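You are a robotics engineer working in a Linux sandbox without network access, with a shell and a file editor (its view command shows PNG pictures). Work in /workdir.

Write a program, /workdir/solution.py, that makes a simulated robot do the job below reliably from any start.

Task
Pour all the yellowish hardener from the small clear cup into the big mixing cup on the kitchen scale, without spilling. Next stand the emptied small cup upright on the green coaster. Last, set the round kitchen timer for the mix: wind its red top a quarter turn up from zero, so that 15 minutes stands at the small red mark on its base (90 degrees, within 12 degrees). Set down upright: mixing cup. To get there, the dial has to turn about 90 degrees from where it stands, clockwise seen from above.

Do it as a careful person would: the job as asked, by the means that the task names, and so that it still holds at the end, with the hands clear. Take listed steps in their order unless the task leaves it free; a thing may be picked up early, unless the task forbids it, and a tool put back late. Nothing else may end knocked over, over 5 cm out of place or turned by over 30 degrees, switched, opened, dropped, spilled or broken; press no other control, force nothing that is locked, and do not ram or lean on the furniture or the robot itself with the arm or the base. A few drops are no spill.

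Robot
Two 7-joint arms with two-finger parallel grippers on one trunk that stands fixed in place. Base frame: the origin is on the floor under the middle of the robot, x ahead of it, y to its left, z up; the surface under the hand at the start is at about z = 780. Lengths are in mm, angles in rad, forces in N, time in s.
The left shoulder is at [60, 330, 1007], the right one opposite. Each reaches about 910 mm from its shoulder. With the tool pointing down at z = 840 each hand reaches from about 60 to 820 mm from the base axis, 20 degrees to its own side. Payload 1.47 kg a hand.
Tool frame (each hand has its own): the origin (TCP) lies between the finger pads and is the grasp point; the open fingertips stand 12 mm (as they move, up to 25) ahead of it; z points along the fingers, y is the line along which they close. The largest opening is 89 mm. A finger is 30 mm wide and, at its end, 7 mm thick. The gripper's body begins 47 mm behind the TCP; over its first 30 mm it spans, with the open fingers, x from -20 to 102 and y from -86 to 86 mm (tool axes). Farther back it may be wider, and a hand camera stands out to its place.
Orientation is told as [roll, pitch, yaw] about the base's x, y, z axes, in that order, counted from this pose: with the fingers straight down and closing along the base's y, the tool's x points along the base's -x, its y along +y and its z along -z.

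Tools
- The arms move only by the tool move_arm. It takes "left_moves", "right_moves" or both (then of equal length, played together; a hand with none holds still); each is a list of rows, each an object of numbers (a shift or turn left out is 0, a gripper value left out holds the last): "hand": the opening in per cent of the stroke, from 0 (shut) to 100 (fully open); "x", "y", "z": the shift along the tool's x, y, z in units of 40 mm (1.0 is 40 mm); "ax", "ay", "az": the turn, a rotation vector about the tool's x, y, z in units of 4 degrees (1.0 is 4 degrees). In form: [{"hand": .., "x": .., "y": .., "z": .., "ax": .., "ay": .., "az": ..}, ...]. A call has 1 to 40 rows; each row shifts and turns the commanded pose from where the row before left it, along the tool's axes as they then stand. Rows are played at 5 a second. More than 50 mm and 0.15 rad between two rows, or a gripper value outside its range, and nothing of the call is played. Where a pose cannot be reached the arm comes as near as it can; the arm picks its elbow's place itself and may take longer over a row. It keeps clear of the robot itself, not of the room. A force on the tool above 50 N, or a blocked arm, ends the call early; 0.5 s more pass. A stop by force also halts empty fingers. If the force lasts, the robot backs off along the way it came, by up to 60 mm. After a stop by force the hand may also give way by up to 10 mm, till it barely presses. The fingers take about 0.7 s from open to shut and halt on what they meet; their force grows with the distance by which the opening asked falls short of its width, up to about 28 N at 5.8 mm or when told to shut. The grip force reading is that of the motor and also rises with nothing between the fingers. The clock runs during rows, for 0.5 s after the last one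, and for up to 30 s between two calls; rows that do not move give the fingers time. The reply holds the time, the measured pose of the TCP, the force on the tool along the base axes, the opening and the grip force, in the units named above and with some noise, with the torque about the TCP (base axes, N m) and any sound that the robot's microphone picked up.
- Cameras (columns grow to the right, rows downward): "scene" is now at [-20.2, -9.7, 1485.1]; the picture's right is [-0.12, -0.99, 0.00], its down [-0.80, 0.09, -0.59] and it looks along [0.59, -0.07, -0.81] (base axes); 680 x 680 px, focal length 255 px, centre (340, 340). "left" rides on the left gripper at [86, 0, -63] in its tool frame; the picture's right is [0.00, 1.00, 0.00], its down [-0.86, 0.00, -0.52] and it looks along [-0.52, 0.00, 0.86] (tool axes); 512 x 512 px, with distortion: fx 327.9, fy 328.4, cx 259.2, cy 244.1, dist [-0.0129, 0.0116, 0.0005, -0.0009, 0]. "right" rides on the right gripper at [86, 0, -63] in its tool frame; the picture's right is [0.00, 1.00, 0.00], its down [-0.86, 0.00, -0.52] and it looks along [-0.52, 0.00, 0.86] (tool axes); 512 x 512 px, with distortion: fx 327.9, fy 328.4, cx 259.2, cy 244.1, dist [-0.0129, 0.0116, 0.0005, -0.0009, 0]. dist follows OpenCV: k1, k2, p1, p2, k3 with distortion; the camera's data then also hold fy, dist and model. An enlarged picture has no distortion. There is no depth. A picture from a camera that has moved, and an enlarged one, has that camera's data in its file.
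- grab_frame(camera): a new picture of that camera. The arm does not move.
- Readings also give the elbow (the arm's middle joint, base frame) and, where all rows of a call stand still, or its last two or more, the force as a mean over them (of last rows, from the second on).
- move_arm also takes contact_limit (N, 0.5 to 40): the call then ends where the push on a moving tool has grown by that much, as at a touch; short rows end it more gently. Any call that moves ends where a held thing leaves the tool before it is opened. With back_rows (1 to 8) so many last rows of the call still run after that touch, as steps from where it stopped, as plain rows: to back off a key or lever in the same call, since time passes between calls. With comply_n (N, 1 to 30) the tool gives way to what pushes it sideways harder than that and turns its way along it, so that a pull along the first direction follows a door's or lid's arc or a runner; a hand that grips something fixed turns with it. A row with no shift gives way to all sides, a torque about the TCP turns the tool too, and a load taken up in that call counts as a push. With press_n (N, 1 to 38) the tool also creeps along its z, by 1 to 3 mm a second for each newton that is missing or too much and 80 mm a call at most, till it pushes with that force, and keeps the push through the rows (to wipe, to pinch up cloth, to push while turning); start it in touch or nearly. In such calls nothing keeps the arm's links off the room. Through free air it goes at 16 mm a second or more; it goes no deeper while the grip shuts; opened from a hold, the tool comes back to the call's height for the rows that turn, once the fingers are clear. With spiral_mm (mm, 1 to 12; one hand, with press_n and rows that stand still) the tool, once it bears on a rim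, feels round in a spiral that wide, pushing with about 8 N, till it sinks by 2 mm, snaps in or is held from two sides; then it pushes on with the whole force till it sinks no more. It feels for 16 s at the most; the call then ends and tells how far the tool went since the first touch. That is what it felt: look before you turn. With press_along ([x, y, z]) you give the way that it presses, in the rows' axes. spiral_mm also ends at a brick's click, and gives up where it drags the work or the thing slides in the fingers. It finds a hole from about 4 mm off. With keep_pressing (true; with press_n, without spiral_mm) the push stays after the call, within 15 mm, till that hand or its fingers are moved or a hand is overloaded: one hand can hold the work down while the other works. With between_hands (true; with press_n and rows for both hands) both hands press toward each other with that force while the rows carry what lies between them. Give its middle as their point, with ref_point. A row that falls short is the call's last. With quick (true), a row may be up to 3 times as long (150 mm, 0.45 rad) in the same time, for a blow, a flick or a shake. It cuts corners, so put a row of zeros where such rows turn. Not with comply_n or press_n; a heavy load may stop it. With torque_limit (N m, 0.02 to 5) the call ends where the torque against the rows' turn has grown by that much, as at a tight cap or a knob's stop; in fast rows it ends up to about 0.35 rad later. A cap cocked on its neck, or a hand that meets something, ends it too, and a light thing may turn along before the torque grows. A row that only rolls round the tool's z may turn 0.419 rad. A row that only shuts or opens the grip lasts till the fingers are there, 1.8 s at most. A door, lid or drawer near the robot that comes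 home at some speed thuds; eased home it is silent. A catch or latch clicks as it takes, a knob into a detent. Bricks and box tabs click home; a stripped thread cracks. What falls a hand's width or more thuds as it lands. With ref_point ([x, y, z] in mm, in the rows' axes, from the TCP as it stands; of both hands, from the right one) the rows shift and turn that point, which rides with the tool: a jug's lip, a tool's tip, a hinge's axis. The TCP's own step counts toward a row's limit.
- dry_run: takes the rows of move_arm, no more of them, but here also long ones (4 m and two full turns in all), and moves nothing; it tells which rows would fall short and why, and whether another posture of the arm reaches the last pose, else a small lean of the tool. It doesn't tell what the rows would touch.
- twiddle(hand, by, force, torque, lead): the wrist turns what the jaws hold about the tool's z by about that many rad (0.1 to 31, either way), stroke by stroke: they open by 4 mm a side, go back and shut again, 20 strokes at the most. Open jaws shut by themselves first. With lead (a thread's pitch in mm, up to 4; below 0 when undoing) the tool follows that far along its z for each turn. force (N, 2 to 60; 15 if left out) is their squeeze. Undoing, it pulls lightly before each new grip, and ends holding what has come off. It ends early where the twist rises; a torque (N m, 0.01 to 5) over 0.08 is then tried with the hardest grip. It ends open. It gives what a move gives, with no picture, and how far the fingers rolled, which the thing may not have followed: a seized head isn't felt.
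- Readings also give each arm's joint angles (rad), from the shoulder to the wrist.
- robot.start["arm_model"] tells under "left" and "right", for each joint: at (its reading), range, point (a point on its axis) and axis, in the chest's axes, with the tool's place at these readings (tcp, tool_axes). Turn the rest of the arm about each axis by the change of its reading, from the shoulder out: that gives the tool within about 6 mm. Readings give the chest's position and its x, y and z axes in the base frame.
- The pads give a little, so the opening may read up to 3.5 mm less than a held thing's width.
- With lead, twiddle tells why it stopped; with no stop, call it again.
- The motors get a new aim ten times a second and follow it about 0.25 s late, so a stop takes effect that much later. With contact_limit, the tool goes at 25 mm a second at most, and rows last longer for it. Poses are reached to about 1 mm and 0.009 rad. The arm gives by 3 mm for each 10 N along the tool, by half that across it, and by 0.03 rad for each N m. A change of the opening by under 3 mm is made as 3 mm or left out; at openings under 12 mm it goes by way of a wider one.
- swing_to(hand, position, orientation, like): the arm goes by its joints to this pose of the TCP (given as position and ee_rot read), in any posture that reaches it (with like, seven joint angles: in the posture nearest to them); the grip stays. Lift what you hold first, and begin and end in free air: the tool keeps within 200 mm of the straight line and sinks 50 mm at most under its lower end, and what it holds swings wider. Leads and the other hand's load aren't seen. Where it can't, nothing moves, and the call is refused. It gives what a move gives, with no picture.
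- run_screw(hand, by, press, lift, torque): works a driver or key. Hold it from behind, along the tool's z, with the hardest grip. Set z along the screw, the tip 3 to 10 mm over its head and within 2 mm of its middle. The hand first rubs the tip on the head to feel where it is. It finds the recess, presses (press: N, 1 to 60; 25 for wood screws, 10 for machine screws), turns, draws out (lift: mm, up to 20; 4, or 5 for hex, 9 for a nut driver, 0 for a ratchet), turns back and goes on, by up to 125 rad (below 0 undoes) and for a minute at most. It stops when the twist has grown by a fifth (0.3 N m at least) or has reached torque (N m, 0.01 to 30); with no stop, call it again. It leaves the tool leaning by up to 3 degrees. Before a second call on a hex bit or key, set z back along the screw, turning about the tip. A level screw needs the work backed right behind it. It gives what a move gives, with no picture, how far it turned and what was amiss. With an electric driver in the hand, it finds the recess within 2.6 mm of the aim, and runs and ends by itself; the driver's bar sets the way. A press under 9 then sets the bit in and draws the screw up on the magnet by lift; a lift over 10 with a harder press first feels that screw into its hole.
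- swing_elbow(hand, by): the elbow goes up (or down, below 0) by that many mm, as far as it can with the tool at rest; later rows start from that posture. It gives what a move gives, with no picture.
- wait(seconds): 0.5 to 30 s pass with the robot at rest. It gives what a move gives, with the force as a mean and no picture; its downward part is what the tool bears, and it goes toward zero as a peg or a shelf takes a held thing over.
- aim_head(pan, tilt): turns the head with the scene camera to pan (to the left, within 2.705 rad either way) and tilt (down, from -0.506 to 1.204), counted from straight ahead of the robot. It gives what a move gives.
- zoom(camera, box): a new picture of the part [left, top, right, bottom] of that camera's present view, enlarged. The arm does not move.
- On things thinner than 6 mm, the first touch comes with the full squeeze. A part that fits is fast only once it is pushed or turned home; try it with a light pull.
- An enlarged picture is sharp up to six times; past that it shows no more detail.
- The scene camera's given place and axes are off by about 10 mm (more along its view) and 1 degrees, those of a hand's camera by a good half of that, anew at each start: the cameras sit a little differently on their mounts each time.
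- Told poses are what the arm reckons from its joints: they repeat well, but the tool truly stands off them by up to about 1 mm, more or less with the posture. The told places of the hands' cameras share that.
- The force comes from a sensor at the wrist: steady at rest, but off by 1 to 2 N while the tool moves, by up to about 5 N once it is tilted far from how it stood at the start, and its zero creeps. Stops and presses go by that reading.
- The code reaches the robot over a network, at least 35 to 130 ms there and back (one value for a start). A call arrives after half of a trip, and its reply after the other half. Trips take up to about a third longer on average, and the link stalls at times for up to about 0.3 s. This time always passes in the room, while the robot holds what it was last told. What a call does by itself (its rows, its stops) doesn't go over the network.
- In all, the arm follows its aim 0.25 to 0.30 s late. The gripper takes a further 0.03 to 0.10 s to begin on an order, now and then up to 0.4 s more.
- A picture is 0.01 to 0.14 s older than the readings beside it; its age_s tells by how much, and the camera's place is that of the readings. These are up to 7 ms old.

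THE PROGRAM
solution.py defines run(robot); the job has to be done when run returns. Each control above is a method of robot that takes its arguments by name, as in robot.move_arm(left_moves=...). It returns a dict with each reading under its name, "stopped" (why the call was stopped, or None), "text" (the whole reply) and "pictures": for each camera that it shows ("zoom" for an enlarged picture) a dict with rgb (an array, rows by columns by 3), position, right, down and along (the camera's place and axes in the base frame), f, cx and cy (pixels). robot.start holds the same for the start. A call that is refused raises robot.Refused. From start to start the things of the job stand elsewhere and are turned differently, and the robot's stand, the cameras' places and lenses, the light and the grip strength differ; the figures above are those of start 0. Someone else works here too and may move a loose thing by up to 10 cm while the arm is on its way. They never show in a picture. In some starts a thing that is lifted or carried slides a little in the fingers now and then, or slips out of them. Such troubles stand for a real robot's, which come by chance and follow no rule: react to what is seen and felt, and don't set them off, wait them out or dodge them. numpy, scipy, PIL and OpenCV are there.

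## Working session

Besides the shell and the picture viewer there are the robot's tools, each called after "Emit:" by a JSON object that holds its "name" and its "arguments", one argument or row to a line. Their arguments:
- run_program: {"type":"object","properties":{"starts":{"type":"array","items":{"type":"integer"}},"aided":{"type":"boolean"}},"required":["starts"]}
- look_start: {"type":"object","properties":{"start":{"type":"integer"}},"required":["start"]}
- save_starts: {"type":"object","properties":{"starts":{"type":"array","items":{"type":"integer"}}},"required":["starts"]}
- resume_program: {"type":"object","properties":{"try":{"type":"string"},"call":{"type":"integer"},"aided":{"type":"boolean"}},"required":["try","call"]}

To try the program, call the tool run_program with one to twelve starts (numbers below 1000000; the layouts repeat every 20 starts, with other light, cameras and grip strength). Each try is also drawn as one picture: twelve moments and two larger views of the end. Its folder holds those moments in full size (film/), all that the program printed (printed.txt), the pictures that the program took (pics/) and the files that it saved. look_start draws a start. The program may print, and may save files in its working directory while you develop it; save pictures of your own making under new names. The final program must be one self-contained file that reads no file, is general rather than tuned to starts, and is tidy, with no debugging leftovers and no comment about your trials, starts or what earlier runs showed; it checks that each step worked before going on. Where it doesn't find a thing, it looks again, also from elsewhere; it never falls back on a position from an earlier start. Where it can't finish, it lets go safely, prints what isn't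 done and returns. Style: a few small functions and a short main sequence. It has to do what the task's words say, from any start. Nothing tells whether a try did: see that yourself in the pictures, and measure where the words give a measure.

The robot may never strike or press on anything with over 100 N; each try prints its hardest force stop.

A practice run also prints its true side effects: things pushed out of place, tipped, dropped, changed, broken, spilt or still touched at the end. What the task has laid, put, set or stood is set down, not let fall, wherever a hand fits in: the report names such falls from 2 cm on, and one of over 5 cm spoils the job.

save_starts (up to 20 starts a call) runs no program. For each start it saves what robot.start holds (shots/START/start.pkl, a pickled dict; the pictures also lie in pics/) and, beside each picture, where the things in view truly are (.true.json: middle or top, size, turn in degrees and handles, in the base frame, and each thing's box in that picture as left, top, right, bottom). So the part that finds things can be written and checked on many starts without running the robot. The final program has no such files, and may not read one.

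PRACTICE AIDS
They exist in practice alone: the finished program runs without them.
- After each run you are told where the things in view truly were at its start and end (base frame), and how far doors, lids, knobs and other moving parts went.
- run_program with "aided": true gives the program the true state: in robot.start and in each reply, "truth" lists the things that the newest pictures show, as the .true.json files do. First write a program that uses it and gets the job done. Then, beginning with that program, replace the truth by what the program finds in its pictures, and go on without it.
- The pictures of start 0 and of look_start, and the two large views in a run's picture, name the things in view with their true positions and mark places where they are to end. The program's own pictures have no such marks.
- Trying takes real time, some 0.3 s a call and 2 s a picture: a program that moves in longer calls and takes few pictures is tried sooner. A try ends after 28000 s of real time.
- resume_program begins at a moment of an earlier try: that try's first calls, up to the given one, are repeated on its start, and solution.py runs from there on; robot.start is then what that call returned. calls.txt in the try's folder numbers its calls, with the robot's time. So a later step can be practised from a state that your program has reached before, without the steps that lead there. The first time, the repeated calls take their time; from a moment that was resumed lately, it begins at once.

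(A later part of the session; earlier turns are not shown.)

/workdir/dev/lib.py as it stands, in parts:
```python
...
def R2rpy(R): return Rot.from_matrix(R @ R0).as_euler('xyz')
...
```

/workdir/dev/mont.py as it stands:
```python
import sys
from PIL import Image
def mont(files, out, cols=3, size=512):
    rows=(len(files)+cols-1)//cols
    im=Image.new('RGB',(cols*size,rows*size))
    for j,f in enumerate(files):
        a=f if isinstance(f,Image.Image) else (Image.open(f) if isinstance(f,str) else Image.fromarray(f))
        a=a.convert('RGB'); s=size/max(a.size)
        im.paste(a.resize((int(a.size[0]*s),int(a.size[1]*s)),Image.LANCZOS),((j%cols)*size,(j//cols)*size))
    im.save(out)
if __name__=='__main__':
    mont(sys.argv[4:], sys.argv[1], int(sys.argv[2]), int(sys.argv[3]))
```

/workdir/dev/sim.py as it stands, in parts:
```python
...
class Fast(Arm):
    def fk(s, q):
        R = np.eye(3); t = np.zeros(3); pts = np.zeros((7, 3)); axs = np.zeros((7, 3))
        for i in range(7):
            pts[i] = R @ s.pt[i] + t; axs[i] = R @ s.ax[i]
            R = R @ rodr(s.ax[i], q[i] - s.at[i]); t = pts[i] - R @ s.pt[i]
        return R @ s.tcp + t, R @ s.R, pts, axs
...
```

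View /tmp/m1.png

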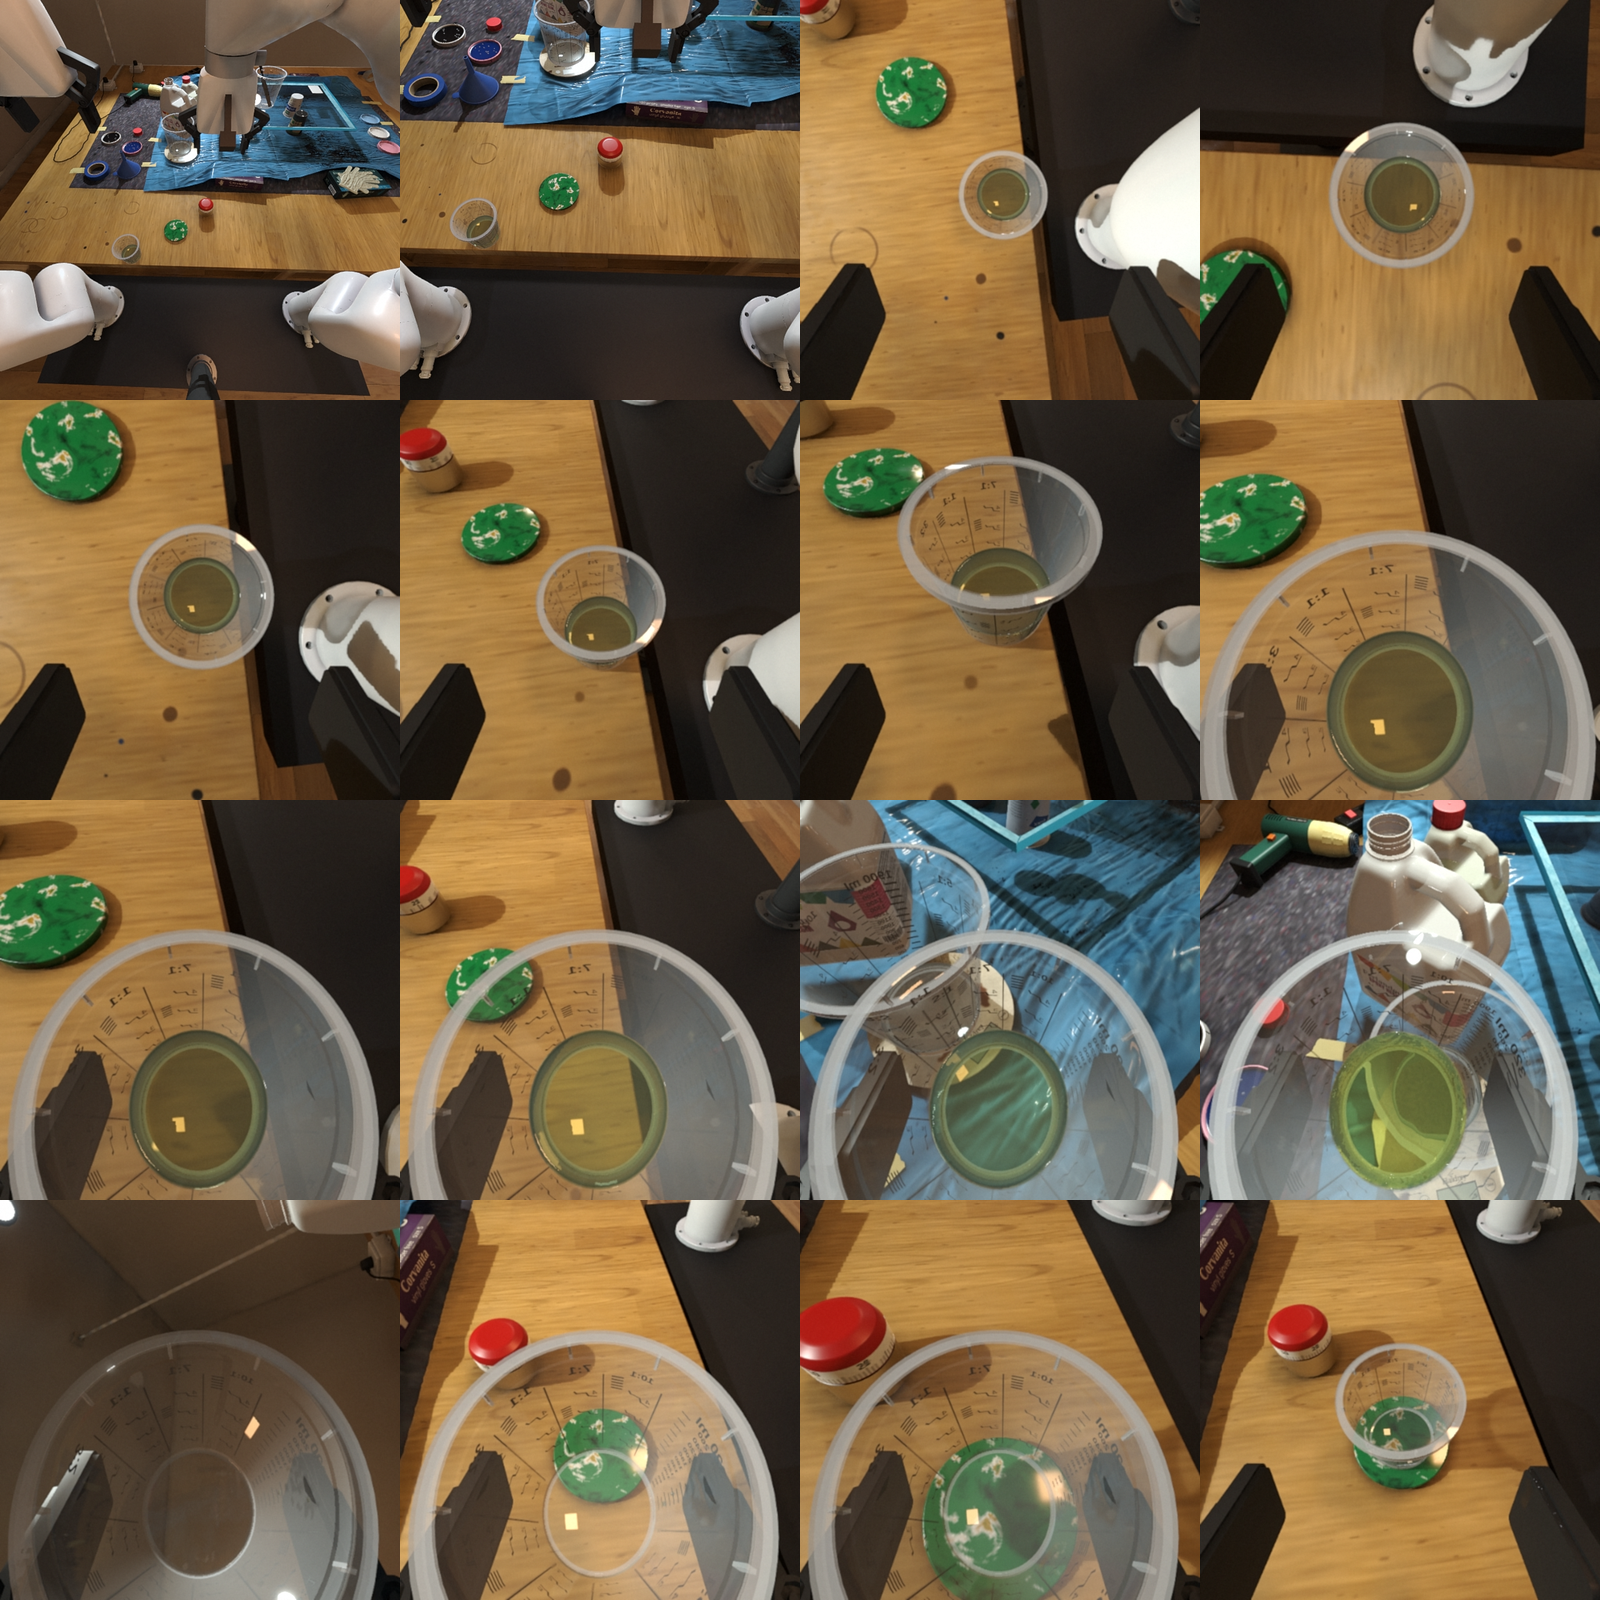

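```bash
cd /workdir; cat > /tmp/lay.py <<'E'
import json,glob,pickle,numpy as np
for s in range(20):
    T={}
    for f in glob.glob(f'shots/{s}/**/*.true.json',recursive=True):
        j=json.load(open(f))
        for t in (j if isinstance(j,list) else j.get('things',[])): T[t['name']]=t
    g=lambda n: np.array(T[n]['centre'][:2]) if n in T else np.array([np.nan,np.nan])
    c,k,t,b=g('small mixing cup'),g('resin coaster'),g('dial') if 'dial' in T else g('kitchen timer'),g('mixing cup')
    S=pickle.load(open(f'shots/{s}/start.pkl','rb'))
    print(s,'cup',c,'coaster',k,'timer',t,'big',b,'d ck %.0f ct %.0f kt %.0f'%(np.linalg.norm(c-k),np.linalg.norm(c-t),np.linalg.norm(k-t)),'rhoR %.0f'%np.linalg.norm(t-[60,-330]),T.get('dial',{}).get('now'),S['left_position'],S['right_position'])
print(json.dumps(T,indent=0)[:200]); print({n:t.get('size') for n,t in T.items()})
E
python3 /tmp/lay.py; ls shots/3 shots/3/*
```

```text
0 cup [294. 117.] coaster [267. -35.] timer [ 261. -160.] big [799. 135.] d ck 154 ct 279 kt 125 rhoR 263 0.0 [361.2, 150.5, 1213.5] [303.9, -100.4, 1296.3]
1 cup [387. 174.] coaster [425. -77.] timer [ 236. -281.] big [799.  85.] d ck 254 ct 479 kt 278 rhoR 183 0.0 [371.3, 123.6, 1212.8] [338.9, -195.6, 1279.2]
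2 cup [224. 263.] coaster [331. 113.] timer [427.  -5.] big [799. 135.] d ck 184 ct 336 kt 152 rhoR 490 0.0 [232.5, 220.8, 1324.1] [318.6, -28.8, 1213.0]
3 cup [452. 260.] coaster [302. 238.] timer [ 342. -302.] big [849. 135.] d ck 152 ct 573 kt 541 rhoR 283 0.0 [346.1, 183.3, 1243.4] [317.8, -42.3, 1212.9]
4 cup [463.  24.] coaster [314. -20.] timer [ 374. -427.] big [849.  85.] d ck 155 ct 460 kt 411 rhoR 329 0.0 [375.9, 109.8, 1213.5] [277.4, -160.4, 1302.4]
5 cup [423. 158.] coaster [234. 184.] timer [ 283. -405.] big [799.  85.] d ck 191 ct 580 kt 591 rhoR 235 0.0 [341.7, 191.7, 1240.0] [360.4, -155.2, 1213.6]
6 cup [267. 199.] coaster [312.  54.] timer [ 340. -153.] big [799. 185.] d ck 152 ct 359 kt 209 rhoR 331 0.0 [345.1, 185.3, 1237.1] [386.8, -64.0, 1214.2]
7 cup [223. 207.] coaster [255. -90.] timer [ 393. -126.] big [799. 135.] d ck 299 ct 374 kt 143 rhoR 391 0.0 [349.0, 177.9, 1270.9] [297.7, -118.9, 1305.4]
8 cup [394.  91.] coaster [288. -52.] timer [ 438. -171.] big [849. 135.] d ck 178 ct 266 kt 191 rhoR 410 0.0 [363.8, 144.4, 1213.4] [362.2, -148.6, 1213.4]
9 cup [313. 132.] coaster [311. -31.] timer [ 487. -282.] big [849.  85.] d ck 163 ct 449 kt 307 rhoR 430 0.0 [378.6, 100.2, 1213.4] [367.3, -134.3, 1213.6]
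10 cup [435. 175.] coaster [291.  84.] timer [ 400. -258.] big [799.  85.] d ck 170 ct 434 kt 359 rhoR 348 0.0 [366.0, 139.0, 1213.4] [299.2, -115.3, 1304.5]
11 cup [277. 240.] coaster [331.   9.] timer [ 304. -245.] big [799. 135.] d ck 237 ct 486 kt 255 rhoR 258 0.0 [346.9, 181.8, 1213.4] [373.7, -115.4, 1213.7]
12 cup [497.  18.] coaster [348.  23.] timer [ 332. -226.] big [849. 135.] d ck 149 ct 295 kt 250 rhoR 291 0.0 [349.7, 175.8, 1264.8] [350.1, -175.9, 1213.5]
13 cup [374. 223.] coaster [355. -55.] timer [ 360. -253.] big [849. 135.] d ck 279 ct 476 kt 198 rhoR 310 0.0 [278.5, 158.0, 1321.3] [301.5, -108.8, 1258.0]
14 cup [294. 164.] coaster [439. -33.] timer [304. -99.] big [799. 135.] d ck 245 ct 263 kt 150 rhoR 336 0.0 [336.1, 202.8, 1280.3] [310.2, -80.6, 1266.7]
15 cup [284. 247.] coaster [397.  25.] timer [311. -99.] big [799. 135.] d ck 249 ct 347 kt 151 rhoR 341 0.0 [317.5, 228.9, 1255.3] [304.8, -98.7, 1298.3]
16 cup [359. 275.] coaster [367.  13.] timer [ 322. -120.] big [799. 185.] d ck 262 ct 397 kt 140 rhoR 336 0.0 [253.0, 196.0, 1308.8] [314.2, -62.9, 1245.0]
17 cup [236.  82.] coaster [261. -56.] timer [ 263. -331.] big [799.  85.] d ck 140 ct 414 kt 275 rhoR 203 0.0 [310.0, 80.8, 1248.5] [288.3, -139.9, 1305.2]
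18 cup [375. 300.] coaster [283. 144.] timer [ 419. -177.] big [799. 185.] d ck 181 ct 479 kt 349 rhoR 390 0.0 [310.7, 239.1, 1262.5] [387.8, -53.6, 1247.7]
19 cup [339. 175.] coaster [ 378. -126.] timer [ 361. -398.] big [799.  85.] d ck 304 ct 573 kt 273 rhoR 309 0.0 [313.3, 67.5, 1238.0] [314.0, -234.1, 1266.4]
{
"small mixing cup": {
"name": "small mixing cup",
"centre": [
339.0,
175.0,
825.0
],
"size": [
80.0,
78.0,
90.0
],
"yaw": -151.0,
"tilt": 0,
"foot_top_z": [
780.0,
870.0
],
"box": [
308,
110,
378,
1
{'small mixing cup': [80.0, 78.0, 90.0], 'mixing cup': [146.0, 142.0, 163.0], 'resin coaster': [96.0, 96.0, 9.0], 'dial': None}
shots/3/start.pkl

shots/3:
pics
start.pkl

shots/3/pics:
000_left.json
000_left.png
000_left.true.json
000_right.json
000_right.png
000_right.true.json
000_scene.json
000_scene.png
000_scene.true.json
```

```bash
cd /workdir; cat > /tmp/tk.py <<'E'
import sys; sys.path.insert(0,'/workdir/dev')
from sim import *
A=Fast('right')
# family: wrist-centre azimuth psi relative to the outward radial
for rho in (150,183,235,300,400,500):
    print('rho',rho)
    for z in (840,905):
      p=np.array([60+rho,-330,z])
      for psi in (180,150,120,90,60,-150,-120,-90,-60):
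        best=None
        rng=np.random.default_rng(0)
        w=p+[76*np.cos(np.radians(psi)),76*np.sin(np.radians(psi)),247]
        seen=[]
        for k in range(12):
            q0=np.array([0,0,0,2.3,0,1.0,0])+rng.normal(size=7)*[.8,.6,.8,.3,.8,.6,0]
            def res(q):
                P,R,pts,_=A.fk(q); return np.r_[(P-p)/300,R[:2,2],R[2,2]+1,(pts[5]-w)[:2]/300,0.01*q[6],0.003*q[2]]
            s=least_squares(res,np.clip(q0,A.rng[:,0]+.01,A.rng[:,1]-.01),bounds=(A.rng[:,0],A.rng[:,1]),max_nfev=60)
            if s.cost<2e-4:
                q=s.x; e=A.fk(q)[2][3]
                if not any(np.linalg.norm(e-x)<20 for x in seen):
                    seen.append(e)
                    if z==840 and e[2]>1050: print('  psi',psi,np.round(q,2),'elbow',np.round(e))
      break
E
timeout 550 python3 /tmp/tk.py; python3 dev/mont.py /tmp/m2.png 4 400 runs/003_start8/pics/{003_right,004_zoom,007_right,008_zoom,010_right,011_zoom,013_right,014_zoom,017_right,018_zoom,047_right,048_zoom}.png
```

```text
rho 150
rho 183
  psi 180 [-0.   -1.03  0.    3.16  0.    1.01 -0.  ] elbow [-164. -330. 1203.]
  psi 180 [ 3.05  1.03 -3.04  3.16  0.11  1.02 -0.01] elbow [-164. -305. 1202.]
  psi 180 [-3.05  1.03  3.04  3.16 -0.11  1.02  0.01] elbow [-164. -355. 1202.]
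  psi 150 [-0.54 -1.21  0.73  3.12  0.73  1.23 -0.  ] elbow [-145. -165. 1147.]
  psi 60 [ 1.43 -0.7  -1.03  2.79  2.38 -0.92 -0.  ] elbow [  81. -503. 1248.]
  psi -150 [ 0.54 -1.21 -0.73  3.12 -0.73  1.23 -0.  ] elbow [-145. -494. 1148.]
rho 235
  psi 180 [-0.   -0.67  0.    3.01  0.    0.8  -0.  ] elbow [ -81. -330. 1269.]
  psi 150 [-0.67 -0.86  0.8   2.97  0.71  0.99 -0.  ] elbow [ -72. -176. 1225.]
  psi 60 [ 1.66 -0.71 -1.28  2.62  2.28 -0.97 -0.  ] elbow [ 127. -504. 1239.]
  psi -150 [ 0.67 -0.86 -0.8   2.97 -0.71  0.99 -0.  ] elbow [ -72. -483. 1225.]
  psi -60 [-1.66 -0.71  1.28  2.62 -2.28 -0.97 -0.  ] elbow [ 127. -156. 1239.]
rho 300
  psi 180 [-0.   -0.36  0.    2.81  0.    0.7  -0.  ] elbow [   5. -330. 1300.]
  psi 150 [-0.94 -0.62  1.01  2.77  0.7   0.87 -0.  ] elbow [   9. -185. 1262.]
  psi 60 [-1.23  0.82  1.64  2.4   2.17 -1.08 -0.  ] elbow [ 181. -511. 1210.]
  psi -150 [ 0.94 -0.62 -1.01  2.77 -0.69  0.87 -0.  ] elbow [   9. -475. 1262.]
rho 400
  psi 180 [-0.02 -0.02  0.02  2.47  0.    0.69 -0.  ] elbow [ 106. -330. 1301.]
  psi 150 [-1.55 -0.52  1.53  2.43  0.71  0.87 -0.  ] elbow [ 109. -185. 1262.]
  psi -150 [ 1.55 -0.52 -1.53  2.43 -0.7   0.87 -0.  ] elbow [ 109. -474. 1263.]
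rho 500
  psi 180 [ 0.    0.27 -0.    2.09  0.    0.78 -0.  ] elbow [ 188. -330. 1276.]
  psi 150 [ 1.1   0.66 -1.22  2.05  0.76  0.99 -0.  ] elbow [ 193. -180. 1227.]
  psi -150 [-1.1   0.66  1.22  2.05 -0.76  0.99 -0.  ] elbow [ 193. -480. 1227.]
```

View /tmp/m2.png

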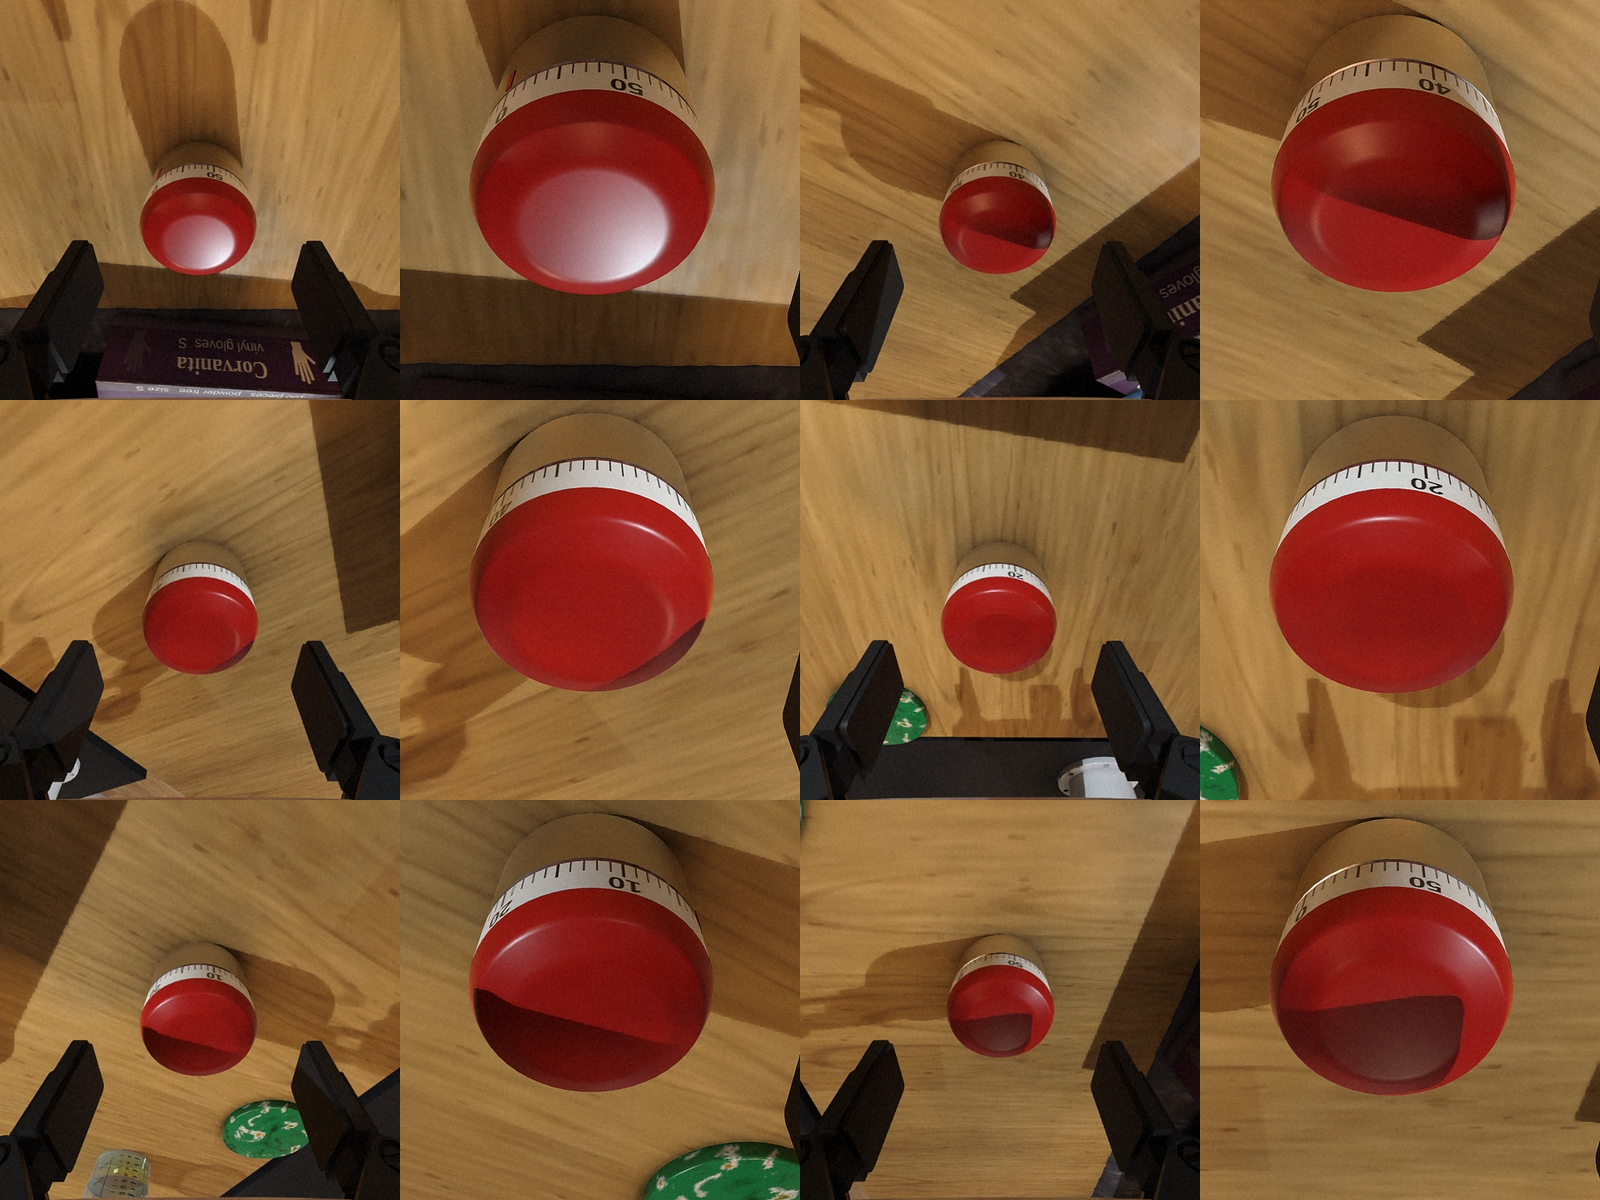

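```bash
cd /workdir; cat > /tmp/tk.py <<'E'
import sys; sys.path.insert(0,'/workdir/dev')
from sim import *
A=Fast('right')
for psi,q0 in ((30,[-0.6,0.4,0.8,2.6,2.6,-0.9,0]),(60,[-1.2,0.8,1.6,2.4,2.2,-1.0,0]),(-150,[0.9,-0.6,-1.0,2.77,-0.7,0.87,0]),(180,[0,0,0,2.6,0,0.8,0])):
  print('psi',psi)
  for z in (840,905,1000):
    for rho in (150,183,235,300,400,500,600):
        p=np.array([60+rho,-330,z])
        w=p+[76*np.cos(np.radians(psi)),76*np.sin(np.radians(psi)),247]
        def res(q):
            P,R,pts,_=A.fk(q); return np.r_[(P-p)/300,R[:2,2],R[2,2]+1,(pts[5]-w)[:2]/300,0.001*(q-q0)]
        s=least_squares(res,q0,max_nfev=100); q=s.x
        P,R,pts,_=A.fk(q)
        print('  z',z,'rho',rho,np.round(q,2),'elbow',np.round(pts[3]),'yaw %.2f'%R2rpy(R)[2],'cost %.0e'%s.cost)
E
timeout 550 python3 /tmp/tk.py
```

```text
psi 30
  z 840 rho 150 [ 0.77 -0.45 -0.55  2.82  2.79 -0.74 -0.01] elbow [  15. -411. 1290.] yaw 0.53 cost 2e-06
  z 840 rho 183 [-2.18  0.37  2.38  2.72  2.76 -0.73 -0.01] elbow [  50. -408. 1294.] yaw 0.53 cost 3e-06
  z 840 rho 235 [-1.71  0.3   1.9   2.55  2.72 -0.74 -0.01] elbow [ 100. -406. 1292.] yaw 0.53 cost 1e-06
  z 840 rho 300 [-1.11  0.34  1.3   2.31  2.67 -0.79 -0.01] elbow [ 155. -407. 1278.] yaw 0.53 cost 3e-07
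  z 840 rho 400 [-0.67  0.58  0.92  1.91  2.57 -0.94 -0.01] elbow [ 232. -413. 1235.] yaw 0.53 cost 3e-07
  z 840 rho 500 [-0.5   0.94  0.95  1.38  2.36 -1.21 -0.01] elbow [ 304. -415. 1155.] yaw 0.53 cost 1e-06
  z 840 rho 600 [-0.16  1.45  1.59  0.46  1.58 -1.65 -1.82] elbow [ 356. -325. 1043.] yaw 2.12 cost 6e-03
  z 905 rho 150 [ 0.74 -0.61 -0.46  2.72  2.83 -1.   -0.01] elbow [ -21. -435. 1273.] yaw 0.53 cost 2e-06
  z 905 rho 183 [ 0.87 -0.51 -0.61  2.63  2.79 -0.98 -0.01] elbow [  14. -431. 1283.] yaw 0.53 cost 3e-06
  z 905 rho 235 [ 1.19 -0.41 -0.94  2.46  2.74 -0.96 -0.01] elbow [  67. -427. 1289.] yaw 0.53 cost 3e-06
  z 905 rho 300 [-1.42  0.38  1.67  2.24  2.69 -0.99 -0.01] elbow [ 128. -424. 1281.] yaw 0.53 cost 8e-07
  z 905 rho 400 [-0.82  0.56  1.13  1.84  2.58 -1.11 -0.01] elbow [ 214. -424. 1244.] yaw 0.53 cost 4e-07
  z 905 rho 500 [-0.53  0.93  1.09  1.3   2.33 -1.38 -0.01] elbow [ 298. -416. 1164.] yaw 0.53 cost 1e-06
  z 905 rho 600 [-0.16  1.36  1.59  0.45  1.61 -1.72 -0.03] elbow [ 351. -323. 1070.] yaw 0.32 cost 1e-02
  z 1000 rho 150 [ 0.76 -0.71 -0.39  2.5   2.88 -1.31 -0.01] elbow [ -37. -450. 1262.] yaw 0.53 cost 2e-06
  z 1000 rho 183 [ 0.87 -0.61 -0.51  2.42  2.84 -1.28 -0.01] elbow [  -5. -447. 1273.] yaw 0.53 cost 3e-06
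  z 1000 rho 235 [ 1.11 -0.5  -0.77  2.27  2.78 -1.26 -0.01] elbow [  46. -442. 1282.] yaw 0.53 cost 3e-06
  z 1000 rho 300 [ 1.56 -0.44 -1.21  2.06  2.71 -1.27 -0.01] elbow [ 108. -438. 1280.] yaw 0.53 cost 5e-06
  z 1000 rho 400 [-4.05 -0.57  4.49  1.66  2.58 -1.38 -0.01] elbow [ 203. -430. 1248.] yaw 0.53 cost 1e-05
  z 1000 rho 500 [-0.5   0.98  1.36  1.04  2.18 -1.7  -0.01] elbow [ 305. -404. 1160.] yaw 0.53 cost 2e-06
  z 1000 rho 600 [-0.16  1.23  1.6   0.44  1.65 -1.8  -0.03] elbow [ 341. -322. 1105.] yaw 0.32 cost 3e-02
psi 60
  z 840 rho 150 [-1.85  0.74  2.28  2.89  2.44 -0.92 -0.01] elbow [  50. -506. 1247.] yaw 1.05 cost 6e-07
  z 840 rho 183 [-1.71  0.7   2.11  2.79  2.38 -0.92 -0.01] elbow [  81. -503. 1248.] yaw 1.05 cost 4e-07
  z 840 rho 235 [-1.48  0.71  1.86  2.62  2.28 -0.97 -0.01] elbow [ 127. -504. 1239.] yaw 1.05 cost 1e-07
  z 840 rho 300 [-1.23  0.82  1.64  2.4   2.17 -1.08 -0.01] elbow [ 181. -511. 1210.] yaw 1.05 cost 1e-08
  z 840 rho 400 [-0.95  1.23  1.59  2.02  1.89 -1.44 -0.01] elbow [ 263. -524. 1107.] yaw 1.06 cost 3e-07
  z 840 rho 500 [-0.67  1.55  1.75  1.52  1.57 -1.75 -0.27] elbow [ 322. -470. 1024.] yaw 1.12 cost 5e-04
  z 840 rho 600 [-0.22  1.45  1.59  0.62  1.57 -1.65 -0.54] elbow [ 355. -342. 1044.] yaw 0.94 cost 6e-03
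  z 905 rho 150 [-1.84  0.91  2.41  2.78  2.54 -1.19 -0.01] elbow [  39. -538. 1219.] yaw 1.05 cost 7e-07
  z 905 rho 183 [-1.73  0.86  2.27  2.69  2.46 -1.19 -0.01] elbow [  69. -534. 1223.] yaw 1.05 cost 5e-07
  z 905 rho 235 [-1.53  0.85  2.05  2.54  2.36 -1.22 -0.01] elbow [ 115. -531. 1219.] yaw 1.05 cost 2e-07
  z 905 rho 300 [-1.28  0.92  1.84  2.32  2.22 -1.31 -0.01] elbow [ 173. -530. 1196.] yaw 1.05 cost 1e-07
  z 905 rho 400 [-0.94  1.26  1.76  1.95  1.93 -1.63 -0.01] elbow [ 265. -522. 1106.] yaw 1.06 cost 5e-07
  z 905 rho 500 [-0.61  1.51  1.89  1.43  1.57 -1.89 -0.26] elbow [ 327. -456. 1041.] yaw 1.10 cost 6e-04
  z 905 rho 600 [-0.18  1.36  1.63  0.55  1.57 -1.73 -0.1 ] elbow [ 351. -330. 1071.] yaw 0.47 cost 9e-03
  z 1000 rho 150 [-1.78  0.96  2.55  2.55  2.67 -1.48 -0.01] elbow [  43. -547. 1210.] yaw 1.05 cost 9e-07
  z 1000 rho 183 [-1.68  0.93  2.43  2.48  2.58 -1.48 -0.01] elbow [  72. -544. 1214.] yaw 1.05 cost 7e-07
  z 1000 rho 235 [-1.49  0.92  2.24  2.34  2.46 -1.5  -0.01] elbow [ 118. -539. 1211.] yaw 1.05 cost 4e-07
  z 1000 rho 300 [-1.25  0.97  2.04  2.14  2.31 -1.58 -0.01] elbow [ 177. -532. 1192.] yaw 1.05 cost 3e-07
  z 1000 rho 400 [-0.85  1.27  1.97  1.77  1.97 -1.88 -0.01] elbow [ 277. -503. 1114.] yaw 1.06 cost 9e-07
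  z 1000 rho 500 [-0.49  1.38  2.02  1.21  1.57 -2.05 -0.28] elbow [ 332. -423. 1084.] yaw 1.04 cost 1e-03
  z 1000 rho 600 [-0.16  1.24  1.67  0.48  1.57 -1.83 -0.07] elbow [ 340. -321. 1107.] yaw 0.41 cost 3e-02
psi -150
  z 840 rho 150 [ 0.48 -1.53 -0.72  3.2  -0.73  1.48 -0.01] elbow [-182. -496. 1059.] yaw -2.61 cost 8e-07
  z 840 rho 183 [ 0.54 -1.21 -0.73  3.12 -0.73  1.23 -0.01] elbow [-145. -494. 1147.] yaw -2.61 cost 4e-07
  z 840 rho 235 [ 0.67 -0.86 -0.8   2.97 -0.71  0.99 -0.01] elbow [ -72. -483. 1225.] yaw -2.61 cost 1e-07
  z 840 rho 300 [ 0.94 -0.62 -1.01  2.77 -0.7   0.87 -0.01] elbow [   9. -475. 1262.] yaw -2.61 cost 9e-09
  z 840 rho 400 [ 1.55 -0.52 -1.53  2.43 -0.7   0.87 -0.01] elbow [ 109. -474. 1263.] yaw -2.61 cost 4e-07
  z 840 rho 500 [ 2.04 -0.66 -1.92  2.05 -0.76  0.99 -0.01] elbow [ 193. -480. 1227.] yaw -2.61 cost 1e-06
  z 840 rho 600 [ 2.32 -0.98 -1.97  1.57 -0.94  1.24 -0.01] elbow [ 269. -483. 1154.] yaw -2.61 cost 2e-06
  z 905 rho 150 [ 0.57 -1.49 -0.48  3.03 -0.48  1.59 -0.01] elbow [-169. -507. 1076.] yaw -2.61 cost 9e-07
  z 905 rho 183 [ 0.61 -1.29 -0.55  2.97 -0.53  1.44 -0.01] elbow [-144. -508. 1131.] yaw -2.61 cost 6e-07
  z 905 rho 235 [ 0.71 -1.02 -0.66  2.85 -0.59  1.26 -0.01] elbow [ -92. -503. 1195.] yaw -2.61 cost 3e-07
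  z 905 rho 300 [ 0.91 -0.78 -0.85  2.67 -0.62  1.13 -0.01] elbow [ -20. -497. 1240.] yaw -2.61 cost 8e-08
  z 905 rho 400 [ 1.4  -0.61 -1.28  2.35 -0.67  1.09 -0.01] elbow [  83. -492. 1256.] yaw -2.61 cost 3e-07
  z 905 rho 500 [ 1.92 -0.69 -1.7   1.98 -0.75  1.18 -0.01] elbow [ 175. -491. 1229.] yaw -2.61 cost 1e-06
  z 905 rho 600 [ 2.29 -0.98 -1.8   1.49 -0.96  1.42 -0.01] elbow [ 263. -485. 1159.] yaw -2.61 cost 2e-06
  z 1000 rho 150 [ 0.65 -1.36 -0.32  2.74 -0.32  1.74 -0.01] elbow [-150. -510. 1118.] yaw -2.61 cost 1e-06
  z 1000 rho 183 [ 0.69 -1.23 -0.4   2.7  -0.37  1.64 -0.01] elbow [-128. -511. 1150.] yaw -2.61 cost 8e-07
  z 1000 rho 235 [ 0.78 -1.05 -0.52  2.61 -0.45  1.53 -0.01] elbow [ -87. -511. 1192.] yaw -2.61 cost 5e-07
  z 1000 rho 300 [ 0.95 -0.86 -0.7   2.46 -0.52  1.43 -0.01] elbow [ -27. -509. 1229.] yaw -2.61 cost 3e-07
  z 1000 rho 400 [ 1.36 -0.69 -1.08  2.17 -0.61  1.38 -0.01] elbow [  70. -503. 1249.] yaw -2.61 cost 4e-07
  z 1000 rho 500 [ 1.88 -0.73 -1.49  1.8  -0.73  1.45 -0.01] elbow [ 168. -496. 1229.] yaw -2.61 cost 1e-06
  z 1000 rho 600 [ 2.34 -1.04 -1.56  1.29 -1.06  1.73 -0.01] elbow [ 272. -475. 1157.] yaw -2.61 cost 3e-06
psi 180
  z 840 rho 150 [-0.   -1.36  0.    3.25  0.    1.25 -0.01] elbow [-216. -330. 1120.] yaw -3.13 cost 1e-06
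  z 840 rho 183 [-0.   -1.03  0.    3.16  0.    1.01 -0.01] elbow [-165. -330. 1203.] yaw -3.13 cost 7e-07
  z 840 rho 235 [-0.   -0.67  0.    3.01  0.    0.8  -0.01] elbow [ -81. -330. 1269.] yaw -3.13 cost 3e-07
  z 840 rho 300 [-0.   -0.36  0.    2.81  0.    0.7  -0.01] elbow [   5. -330. 1300.] yaw -3.13 cost 1e-07
  z 840 rho 400 [-0.03 -0.02  0.03  2.47  0.    0.69 -0.01] elbow [ 106. -330. 1301.] yaw -3.14 cost 2e-08
  z 840 rho 500 [ 0.    0.27 -0.    2.09  0.    0.78 -0.01] elbow [ 188. -330. 1276.] yaw -3.13 cost 2e-07
  z 840 rho 600 [ 0.    0.57 -0.    1.63  0.    0.94 -0.01] elbow [ 262. -330. 1226.] yaw -3.13 cost 6e-07
  z 905 rho 150 [-0.   -1.36  0.    3.06  0.    1.44 -0.01] elbow [-216. -330. 1120.] yaw -3.13 cost 1e-06
  z 905 rho 183 [-0.   -1.13  0.    3.    0.    1.27 -0.01] elbow [-183. -330. 1179.] yaw -3.13 cost 8e-07
  z 905 rho 235 [-0.   -0.83  0.    2.89  0.    1.08 -0.01] elbow [-120. -330. 1244.] yaw -3.13 cost 4e-07
  z 905 rho 300 [-0.   -0.52  0.    2.71  0.    0.95 -0.01] elbow [ -40. -330. 1287.] yaw -3.13 cost 2e-07
  z 905 rho 400 [-0.   -0.15  0.    2.39  0.    0.9  -0.01] elbow [  68. -330. 1305.] yaw -3.13 cost 5e-08
  z 905 rho 500 [ 0.    0.17 -0.01  2.02  0.    0.95 -0.01] elbow [ 160. -330. 1287.] yaw -3.13 cost 2e-07
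  z 905 rho 600 [ 0.    0.49 -0.    1.56  0.    1.09 -0.01] elbow [ 244. -330. 1241.] yaw -3.13 cost 7e-07
  z 1000 rho 150 [-0.   -1.26  0.    2.76  0.    1.64 -0.01] elbow [-203. -330. 1147.] yaw -3.13 cost 1e-06
  z 1000 rho 183 [-0.   -1.11  0.    2.72  0.    1.53 -0.01] elbow [-179. -330. 1185.] yaw -3.13 cost 9e-07
  z 1000 rho 235 [-0.   -0.88  0.    2.64  0.    1.38 -0.01] elbow [-132. -330. 1235.] yaw -3.13 cost 6e-07
  z 1000 rho 300 [-0.   -0.61  0.    2.49  0.    1.26 -0.01] elbow [ -66. -330. 1277.] yaw -3.13 cost 3e-07
  z 1000 rho 400 [-0.   -0.25  0.    2.21  0.    1.18 -0.01] elbow [  38. -330. 1304.] yaw -3.13 cost 2e-07
  z 1000 rho 500 [ 0.01  0.08 -0.01  1.85  0.    1.21 -0.01] elbow [ 136. -330. 1295.] yaw -3.13 cost 4e-07
  z 1000 rho 600 [ 0.    0.44 -0.    1.36  0.    1.34 -0.01] elbow [ 233. -330. 1249.] yaw -3.13 cost 1e-06
```

```bash
cd /workdir; cat > dev/vis.py <<'E'
from collections import namedtuple

import cv2
import numpy as np
from scipy.optimize import least_squares
from scipy.spatial.transform import Rotation

UP = np.array([0.0, 0.0, 1.0])
TABLE = 780.0
RAYS = np.array([[np.cos(a), np.sin(a), 0] for a in np.radians(np.arange(0, 360, 5))])


def pale(rgb):
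    return np.log(rgb.min(axis=2) + 20)


def green(rgb):
    return np.log((rgb[..., 1] + 20) / (rgb[..., 0] + 20))


def red(rgb):
    return -green(rgb)


Thing = namedtuple('Thing', 'name shade is_rim radius height gap contrast area')
SMALL_CUP = Thing('small cup', pale, True, 37.5, 90, 4.5, 0.12, ((190, -230), (620, 520)))
BIG_CUP = Thing('mixing cup', pale, True, 71, 184, 4, 0.12, ((620, -120), (960, 400)))
COASTER = Thing('coaster', green, False, 48, 9, 4, 0.35, ((190, -230), (620, 520)))
TIMER = Thing('timer', red, False, 30.5, 50, 3, 0.6, ((190, -560), (620, 160)))


def turn(vector):
    return Rotation.from_rotvec(vector).as_matrix()


def project(pic, points):
    offset = points - pic['position']
    depth = np.maximum(offset @ pic['along'], 1)
    x, y = offset @ pic['right'] / depth, offset @ pic['down'] / depth
    k1, k2, p1, p2, k3 = pic.get('dist', [0] * 5)
    r2 = x * x + y * y
    gain = 1 + r2 * (k1 + r2 * (k2 + r2 * k3)) + 2 * (p1 * y + p2 * x)
    return np.stack([pic['cx'] + pic['f'] * (x * gain + p2 * r2),
                     pic['cy'] + pic.get('fy', pic['f']) * (y * gain + p1 * r2)], axis=-1)


def sample(pic, shade, points):
    rgb = cv2.GaussianBlur(pic['rgb'].astype(np.float32), (0, 0), 1.0)
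    return cv2.remap(shade(rgb), project(pic, points).astype(np.float32), None, cv2.INTER_LINEAR, borderValue=np.nan)


def outline(thing, inner, on, outer):
    strength = on - np.maximum(inner, outer) if thing.is_rim else inner - outer
    return np.nan_to_num(strength) / thing.contrast


def spot(pic, thing, middle, reach, axes=np.eye(3)):
    nx, ny = np.broadcast_to(reach, 2).astype(int)
    pad = int(thing.radius + thing.gap + 1)
    grid = np.mgrid[-nx - pad:nx + pad + 1, -ny - pad:ny + pad + 1].transpose(1, 2, 0)
    flat = sample(pic, thing.shade, middle + grid @ axes[:, :2].T)
    score = 0
    for ray in RAYS:
        corners = [np.rint(pad + (thing.radius + side * thing.gap) * ray[:2]).astype(int) for side in (-1, 0, 1)]
        score += np.clip(outline(thing, *[flat[i:i + 2 * nx + 1, j:j + 2 * ny + 1] for i, j in corners]), -0.3, 1)
    i, j = np.unravel_index(score.argmax(), score.shape)
    spot.map = score / len(RAYS); spot.flat = flat
    return middle + axes @ [i - nx, j - ny, 0], score.max() / len(RAYS)


def fit(pic, thing, centre, axes=np.eye(3), slack=(20, 20, 8, 1e-4, 1e-4)):
    radii = thing.radius + np.linspace(-4, 4, 33)
    eye, change = pic['position'], np.zeros(5)

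    def circle(change):
        return centre + axes @ change[:3], axes @ turn([*change[3:], 0])

    def misses(change, sights):
        middle, frame = circle(change)
        hits = eye + sights * ((middle - eye) @ frame[:, 2] / (sights @ frame[:, 2]))[:, None]
        return np.r_[np.linalg.norm(hits - middle, axis=1) - thing.radius, 0.5 * change / slack]

    for _ in range(4):
        middle, frame = circle(change)
        rays = RAYS @ frame.T
        strength = outline(thing, *[sample(pic, thing.shade, middle + (radii + side * thing.gap)[:, None, None] * rays)
                                    for side in (-1, 0, 1)])
        seen = strength.max(axis=0) > 0.5
        weight = np.maximum(strength - strength.max(axis=0) / 2, 0)[:, seen]
        sights = middle + (radii @ weight / weight.sum(axis=0))[:, None] * rays[seen] - eye
        best = least_squares(misses, change, args=(sights,), loss='cauchy', f_scale=0.5, x_scale=slack)
        change = best.x
    fit.n = seen.sum(); fit.rms = np.median(np.abs(best.fun[:-5])); fit.sights = sights + eye; fit.inl = (np.abs(best.fun[:-5]) < 1).sum()
    return circle(change)
E
cat > dev/ld.py <<'E'
import json, numpy as np
from PIL import Image
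def load(path):
    path=path.replace('.png','').replace('.json','')
    j=json.load(open(path+'.json'))
    p={k:(np.array(v) if isinstance(v,list) else v) for k,v in j.items()}
    p['rgb']=np.array(Image.open(path+'.png').convert('RGB')); return p
def truth(path):
    j=json.load(open(path+'.true.json'))
    return {t['name']:t for t in (j if isinstance(j,list) else j.get('things',[]))}
E
cat > /tmp/v1.py <<'E'
import sys,time; sys.path.insert(0,'/workdir/dev')
from vis import *; from ld import *
np.set_printoptions(suppress=True,precision=2,linewidth=150)
def second(r=25):
    m=spot.map.copy(); i,j=np.unravel_index(m.argmax(),m.shape); m[max(0,i-r):i+r,max(0,j-r):j+r]=-1; return m.max()
def area(pic,th):
    lo,hi=np.array(th.area,float); return spot(pic,th,np.r_[(lo+hi)/2,TABLE+th.height],(hi-lo)/2)
for run in ('010_start2','010_start4'):
    d=f'/workdir/runs/{run}/pics/'
    for n in ('003_zoom','005_scene'):
        pic=load(d+n); print(n,pic['rgb'].shape,pic['f'])
        for th in (SMALL_CUP,COASTER,TIMER,BIG_CUP):
            t=time.time(); c,s=area(pic,th); print('  ',th.name,c,'%.2f %.2f'%(s,second()),'%.2fs'%(time.time()-t))
    cup=np.array([224,263,870.]) if run[-1]=='2' else np.array([463,24,870.])
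    for n in ('008','010','012','015','017','019'):
        try: pic=load(d+n+'_left')
        except Exception as e: print(e); continue
        t=time.time(); c,s=spot(pic,SMALL_CUP,cup,130); s2=second(); c2,_=fit(pic,SMALL_CUP,c); print(n,c-cup,'%.2f %.2f'%(s,s2),c2-cup,fit.n,fit.inl,'%.2f'%fit.rms,'%.2fs'%(time.time()-t))
import pickle
print([ (round(p['scene']['f']),round(p['left']['f']),round(p['right']['f'])) for p in [pickle.load(open(f'/workdir/shots/{s}/start.pkl','rb'))['pictures'] for s in range(20)]])
E
python3 /tmp/v1.py
```

```text
003_zoom (680, 680, 3) 564.6
   small cup [587. 454. 870.] 0.65 0.25 0.16s
   coaster [331.  98. 789.] 0.99 0.40 0.09s
   timer [427. -23. 830.] 0.92 0.26 0.08s
   mixing cup [788. 106. 964.] 0.34 0.06 0.07s
005_scene (680, 680, 3) 332.1
   small cup [587. 454. 870.] 0.44 0.26 0.10s
   coaster [331.  98. 789.] 0.99 0.40 0.09s
   timer [428. -22. 830.] 0.75 0.21 0.08s
   mixing cup [788. 105. 964.] 0.23 -0.02 0.07s
008 [-1. -3.  0.] 0.29 0.19 [ 0.08  4.11 39.76] 72 72 0.13 0.18s
010 [11.  3.  0.] 0.29 0.22 [ 1.45 -0.09 29.23] 72 71 0.09 0.18s
012 [10.  3.  0.] 0.30 0.24 [-0.08  3.18 29.32] 72 71 0.09 0.18s
015 [-8.  6.  0.] 0.31 0.12 [-6.48  6.92 -1.84] 44 20 1.27 0.24s
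017 [-11.   1.   0.] 0.27 0.15 [-10.11   2.03  -1.11] 43 22 0.95 0.19s
019 [-1. -6.  0.] 0.25 0.14 [-2.84 -5.88 -1.76] 46 19 1.27 0.19s
003_zoom (680, 680, 3) 535.2
   small cup [471.  31. 870.] 0.26 0.18 0.11s
   coaster [310. -18. 789.] 0.98 0.39 0.10s
   timer [ 375. -430.  830.] 0.96 0.26 0.07s
   mixing cup [859.  88. 964.] 0.26 0.05 0.08s
005_scene (680, 680, 3) 314.8
   small cup [471.  29. 870.] 0.15 0.09 0.11s
   coaster [309. -17. 789.] 0.98 0.39 0.09s
   timer [ 375. -431.  830.] 0.85 0.18 0.08s
   mixing cup [862.  87. 964.] 0.05 -0.01 0.07s
008 [ 3. -1.  0.] 0.33 0.16 [-1.77 -3.63 27.19] 72 72 0.07 0.19s
[Errno 2] No such file or directory: '/workdir/runs/010_start4/pics/010_left.json'
[Errno 2] No such file or directory: '/workdir/runs/010_start4/pics/012_left.json'
[Errno 2] No such file or directory: '/workdir/runs/010_start4/pics/015_left.json'
[Errno 2] No such file or directory: '/workdir/runs/010_start4/pics/017_left.json'
[Errno 2] No such file or directory: '/workdir/runs/010_start4/pics/019_left.json'
[(255, 328, 328), (258, 328, 328), (332, 328, 328), (291, 328, 328), (315, 328, 328), (258, 328, 328), (283, 328, 328), (300, 328, 328), (292, 328, 328), (325, 328, 328), (319, 328, 328), (352, 328, 328), (286, 328, 328), (299, 328, 328), (262, 328, 328), (259, 328, 328), (300, 328, 328), (278, 328, 328), (347, 328, 328), (325, 328, 328)]
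```

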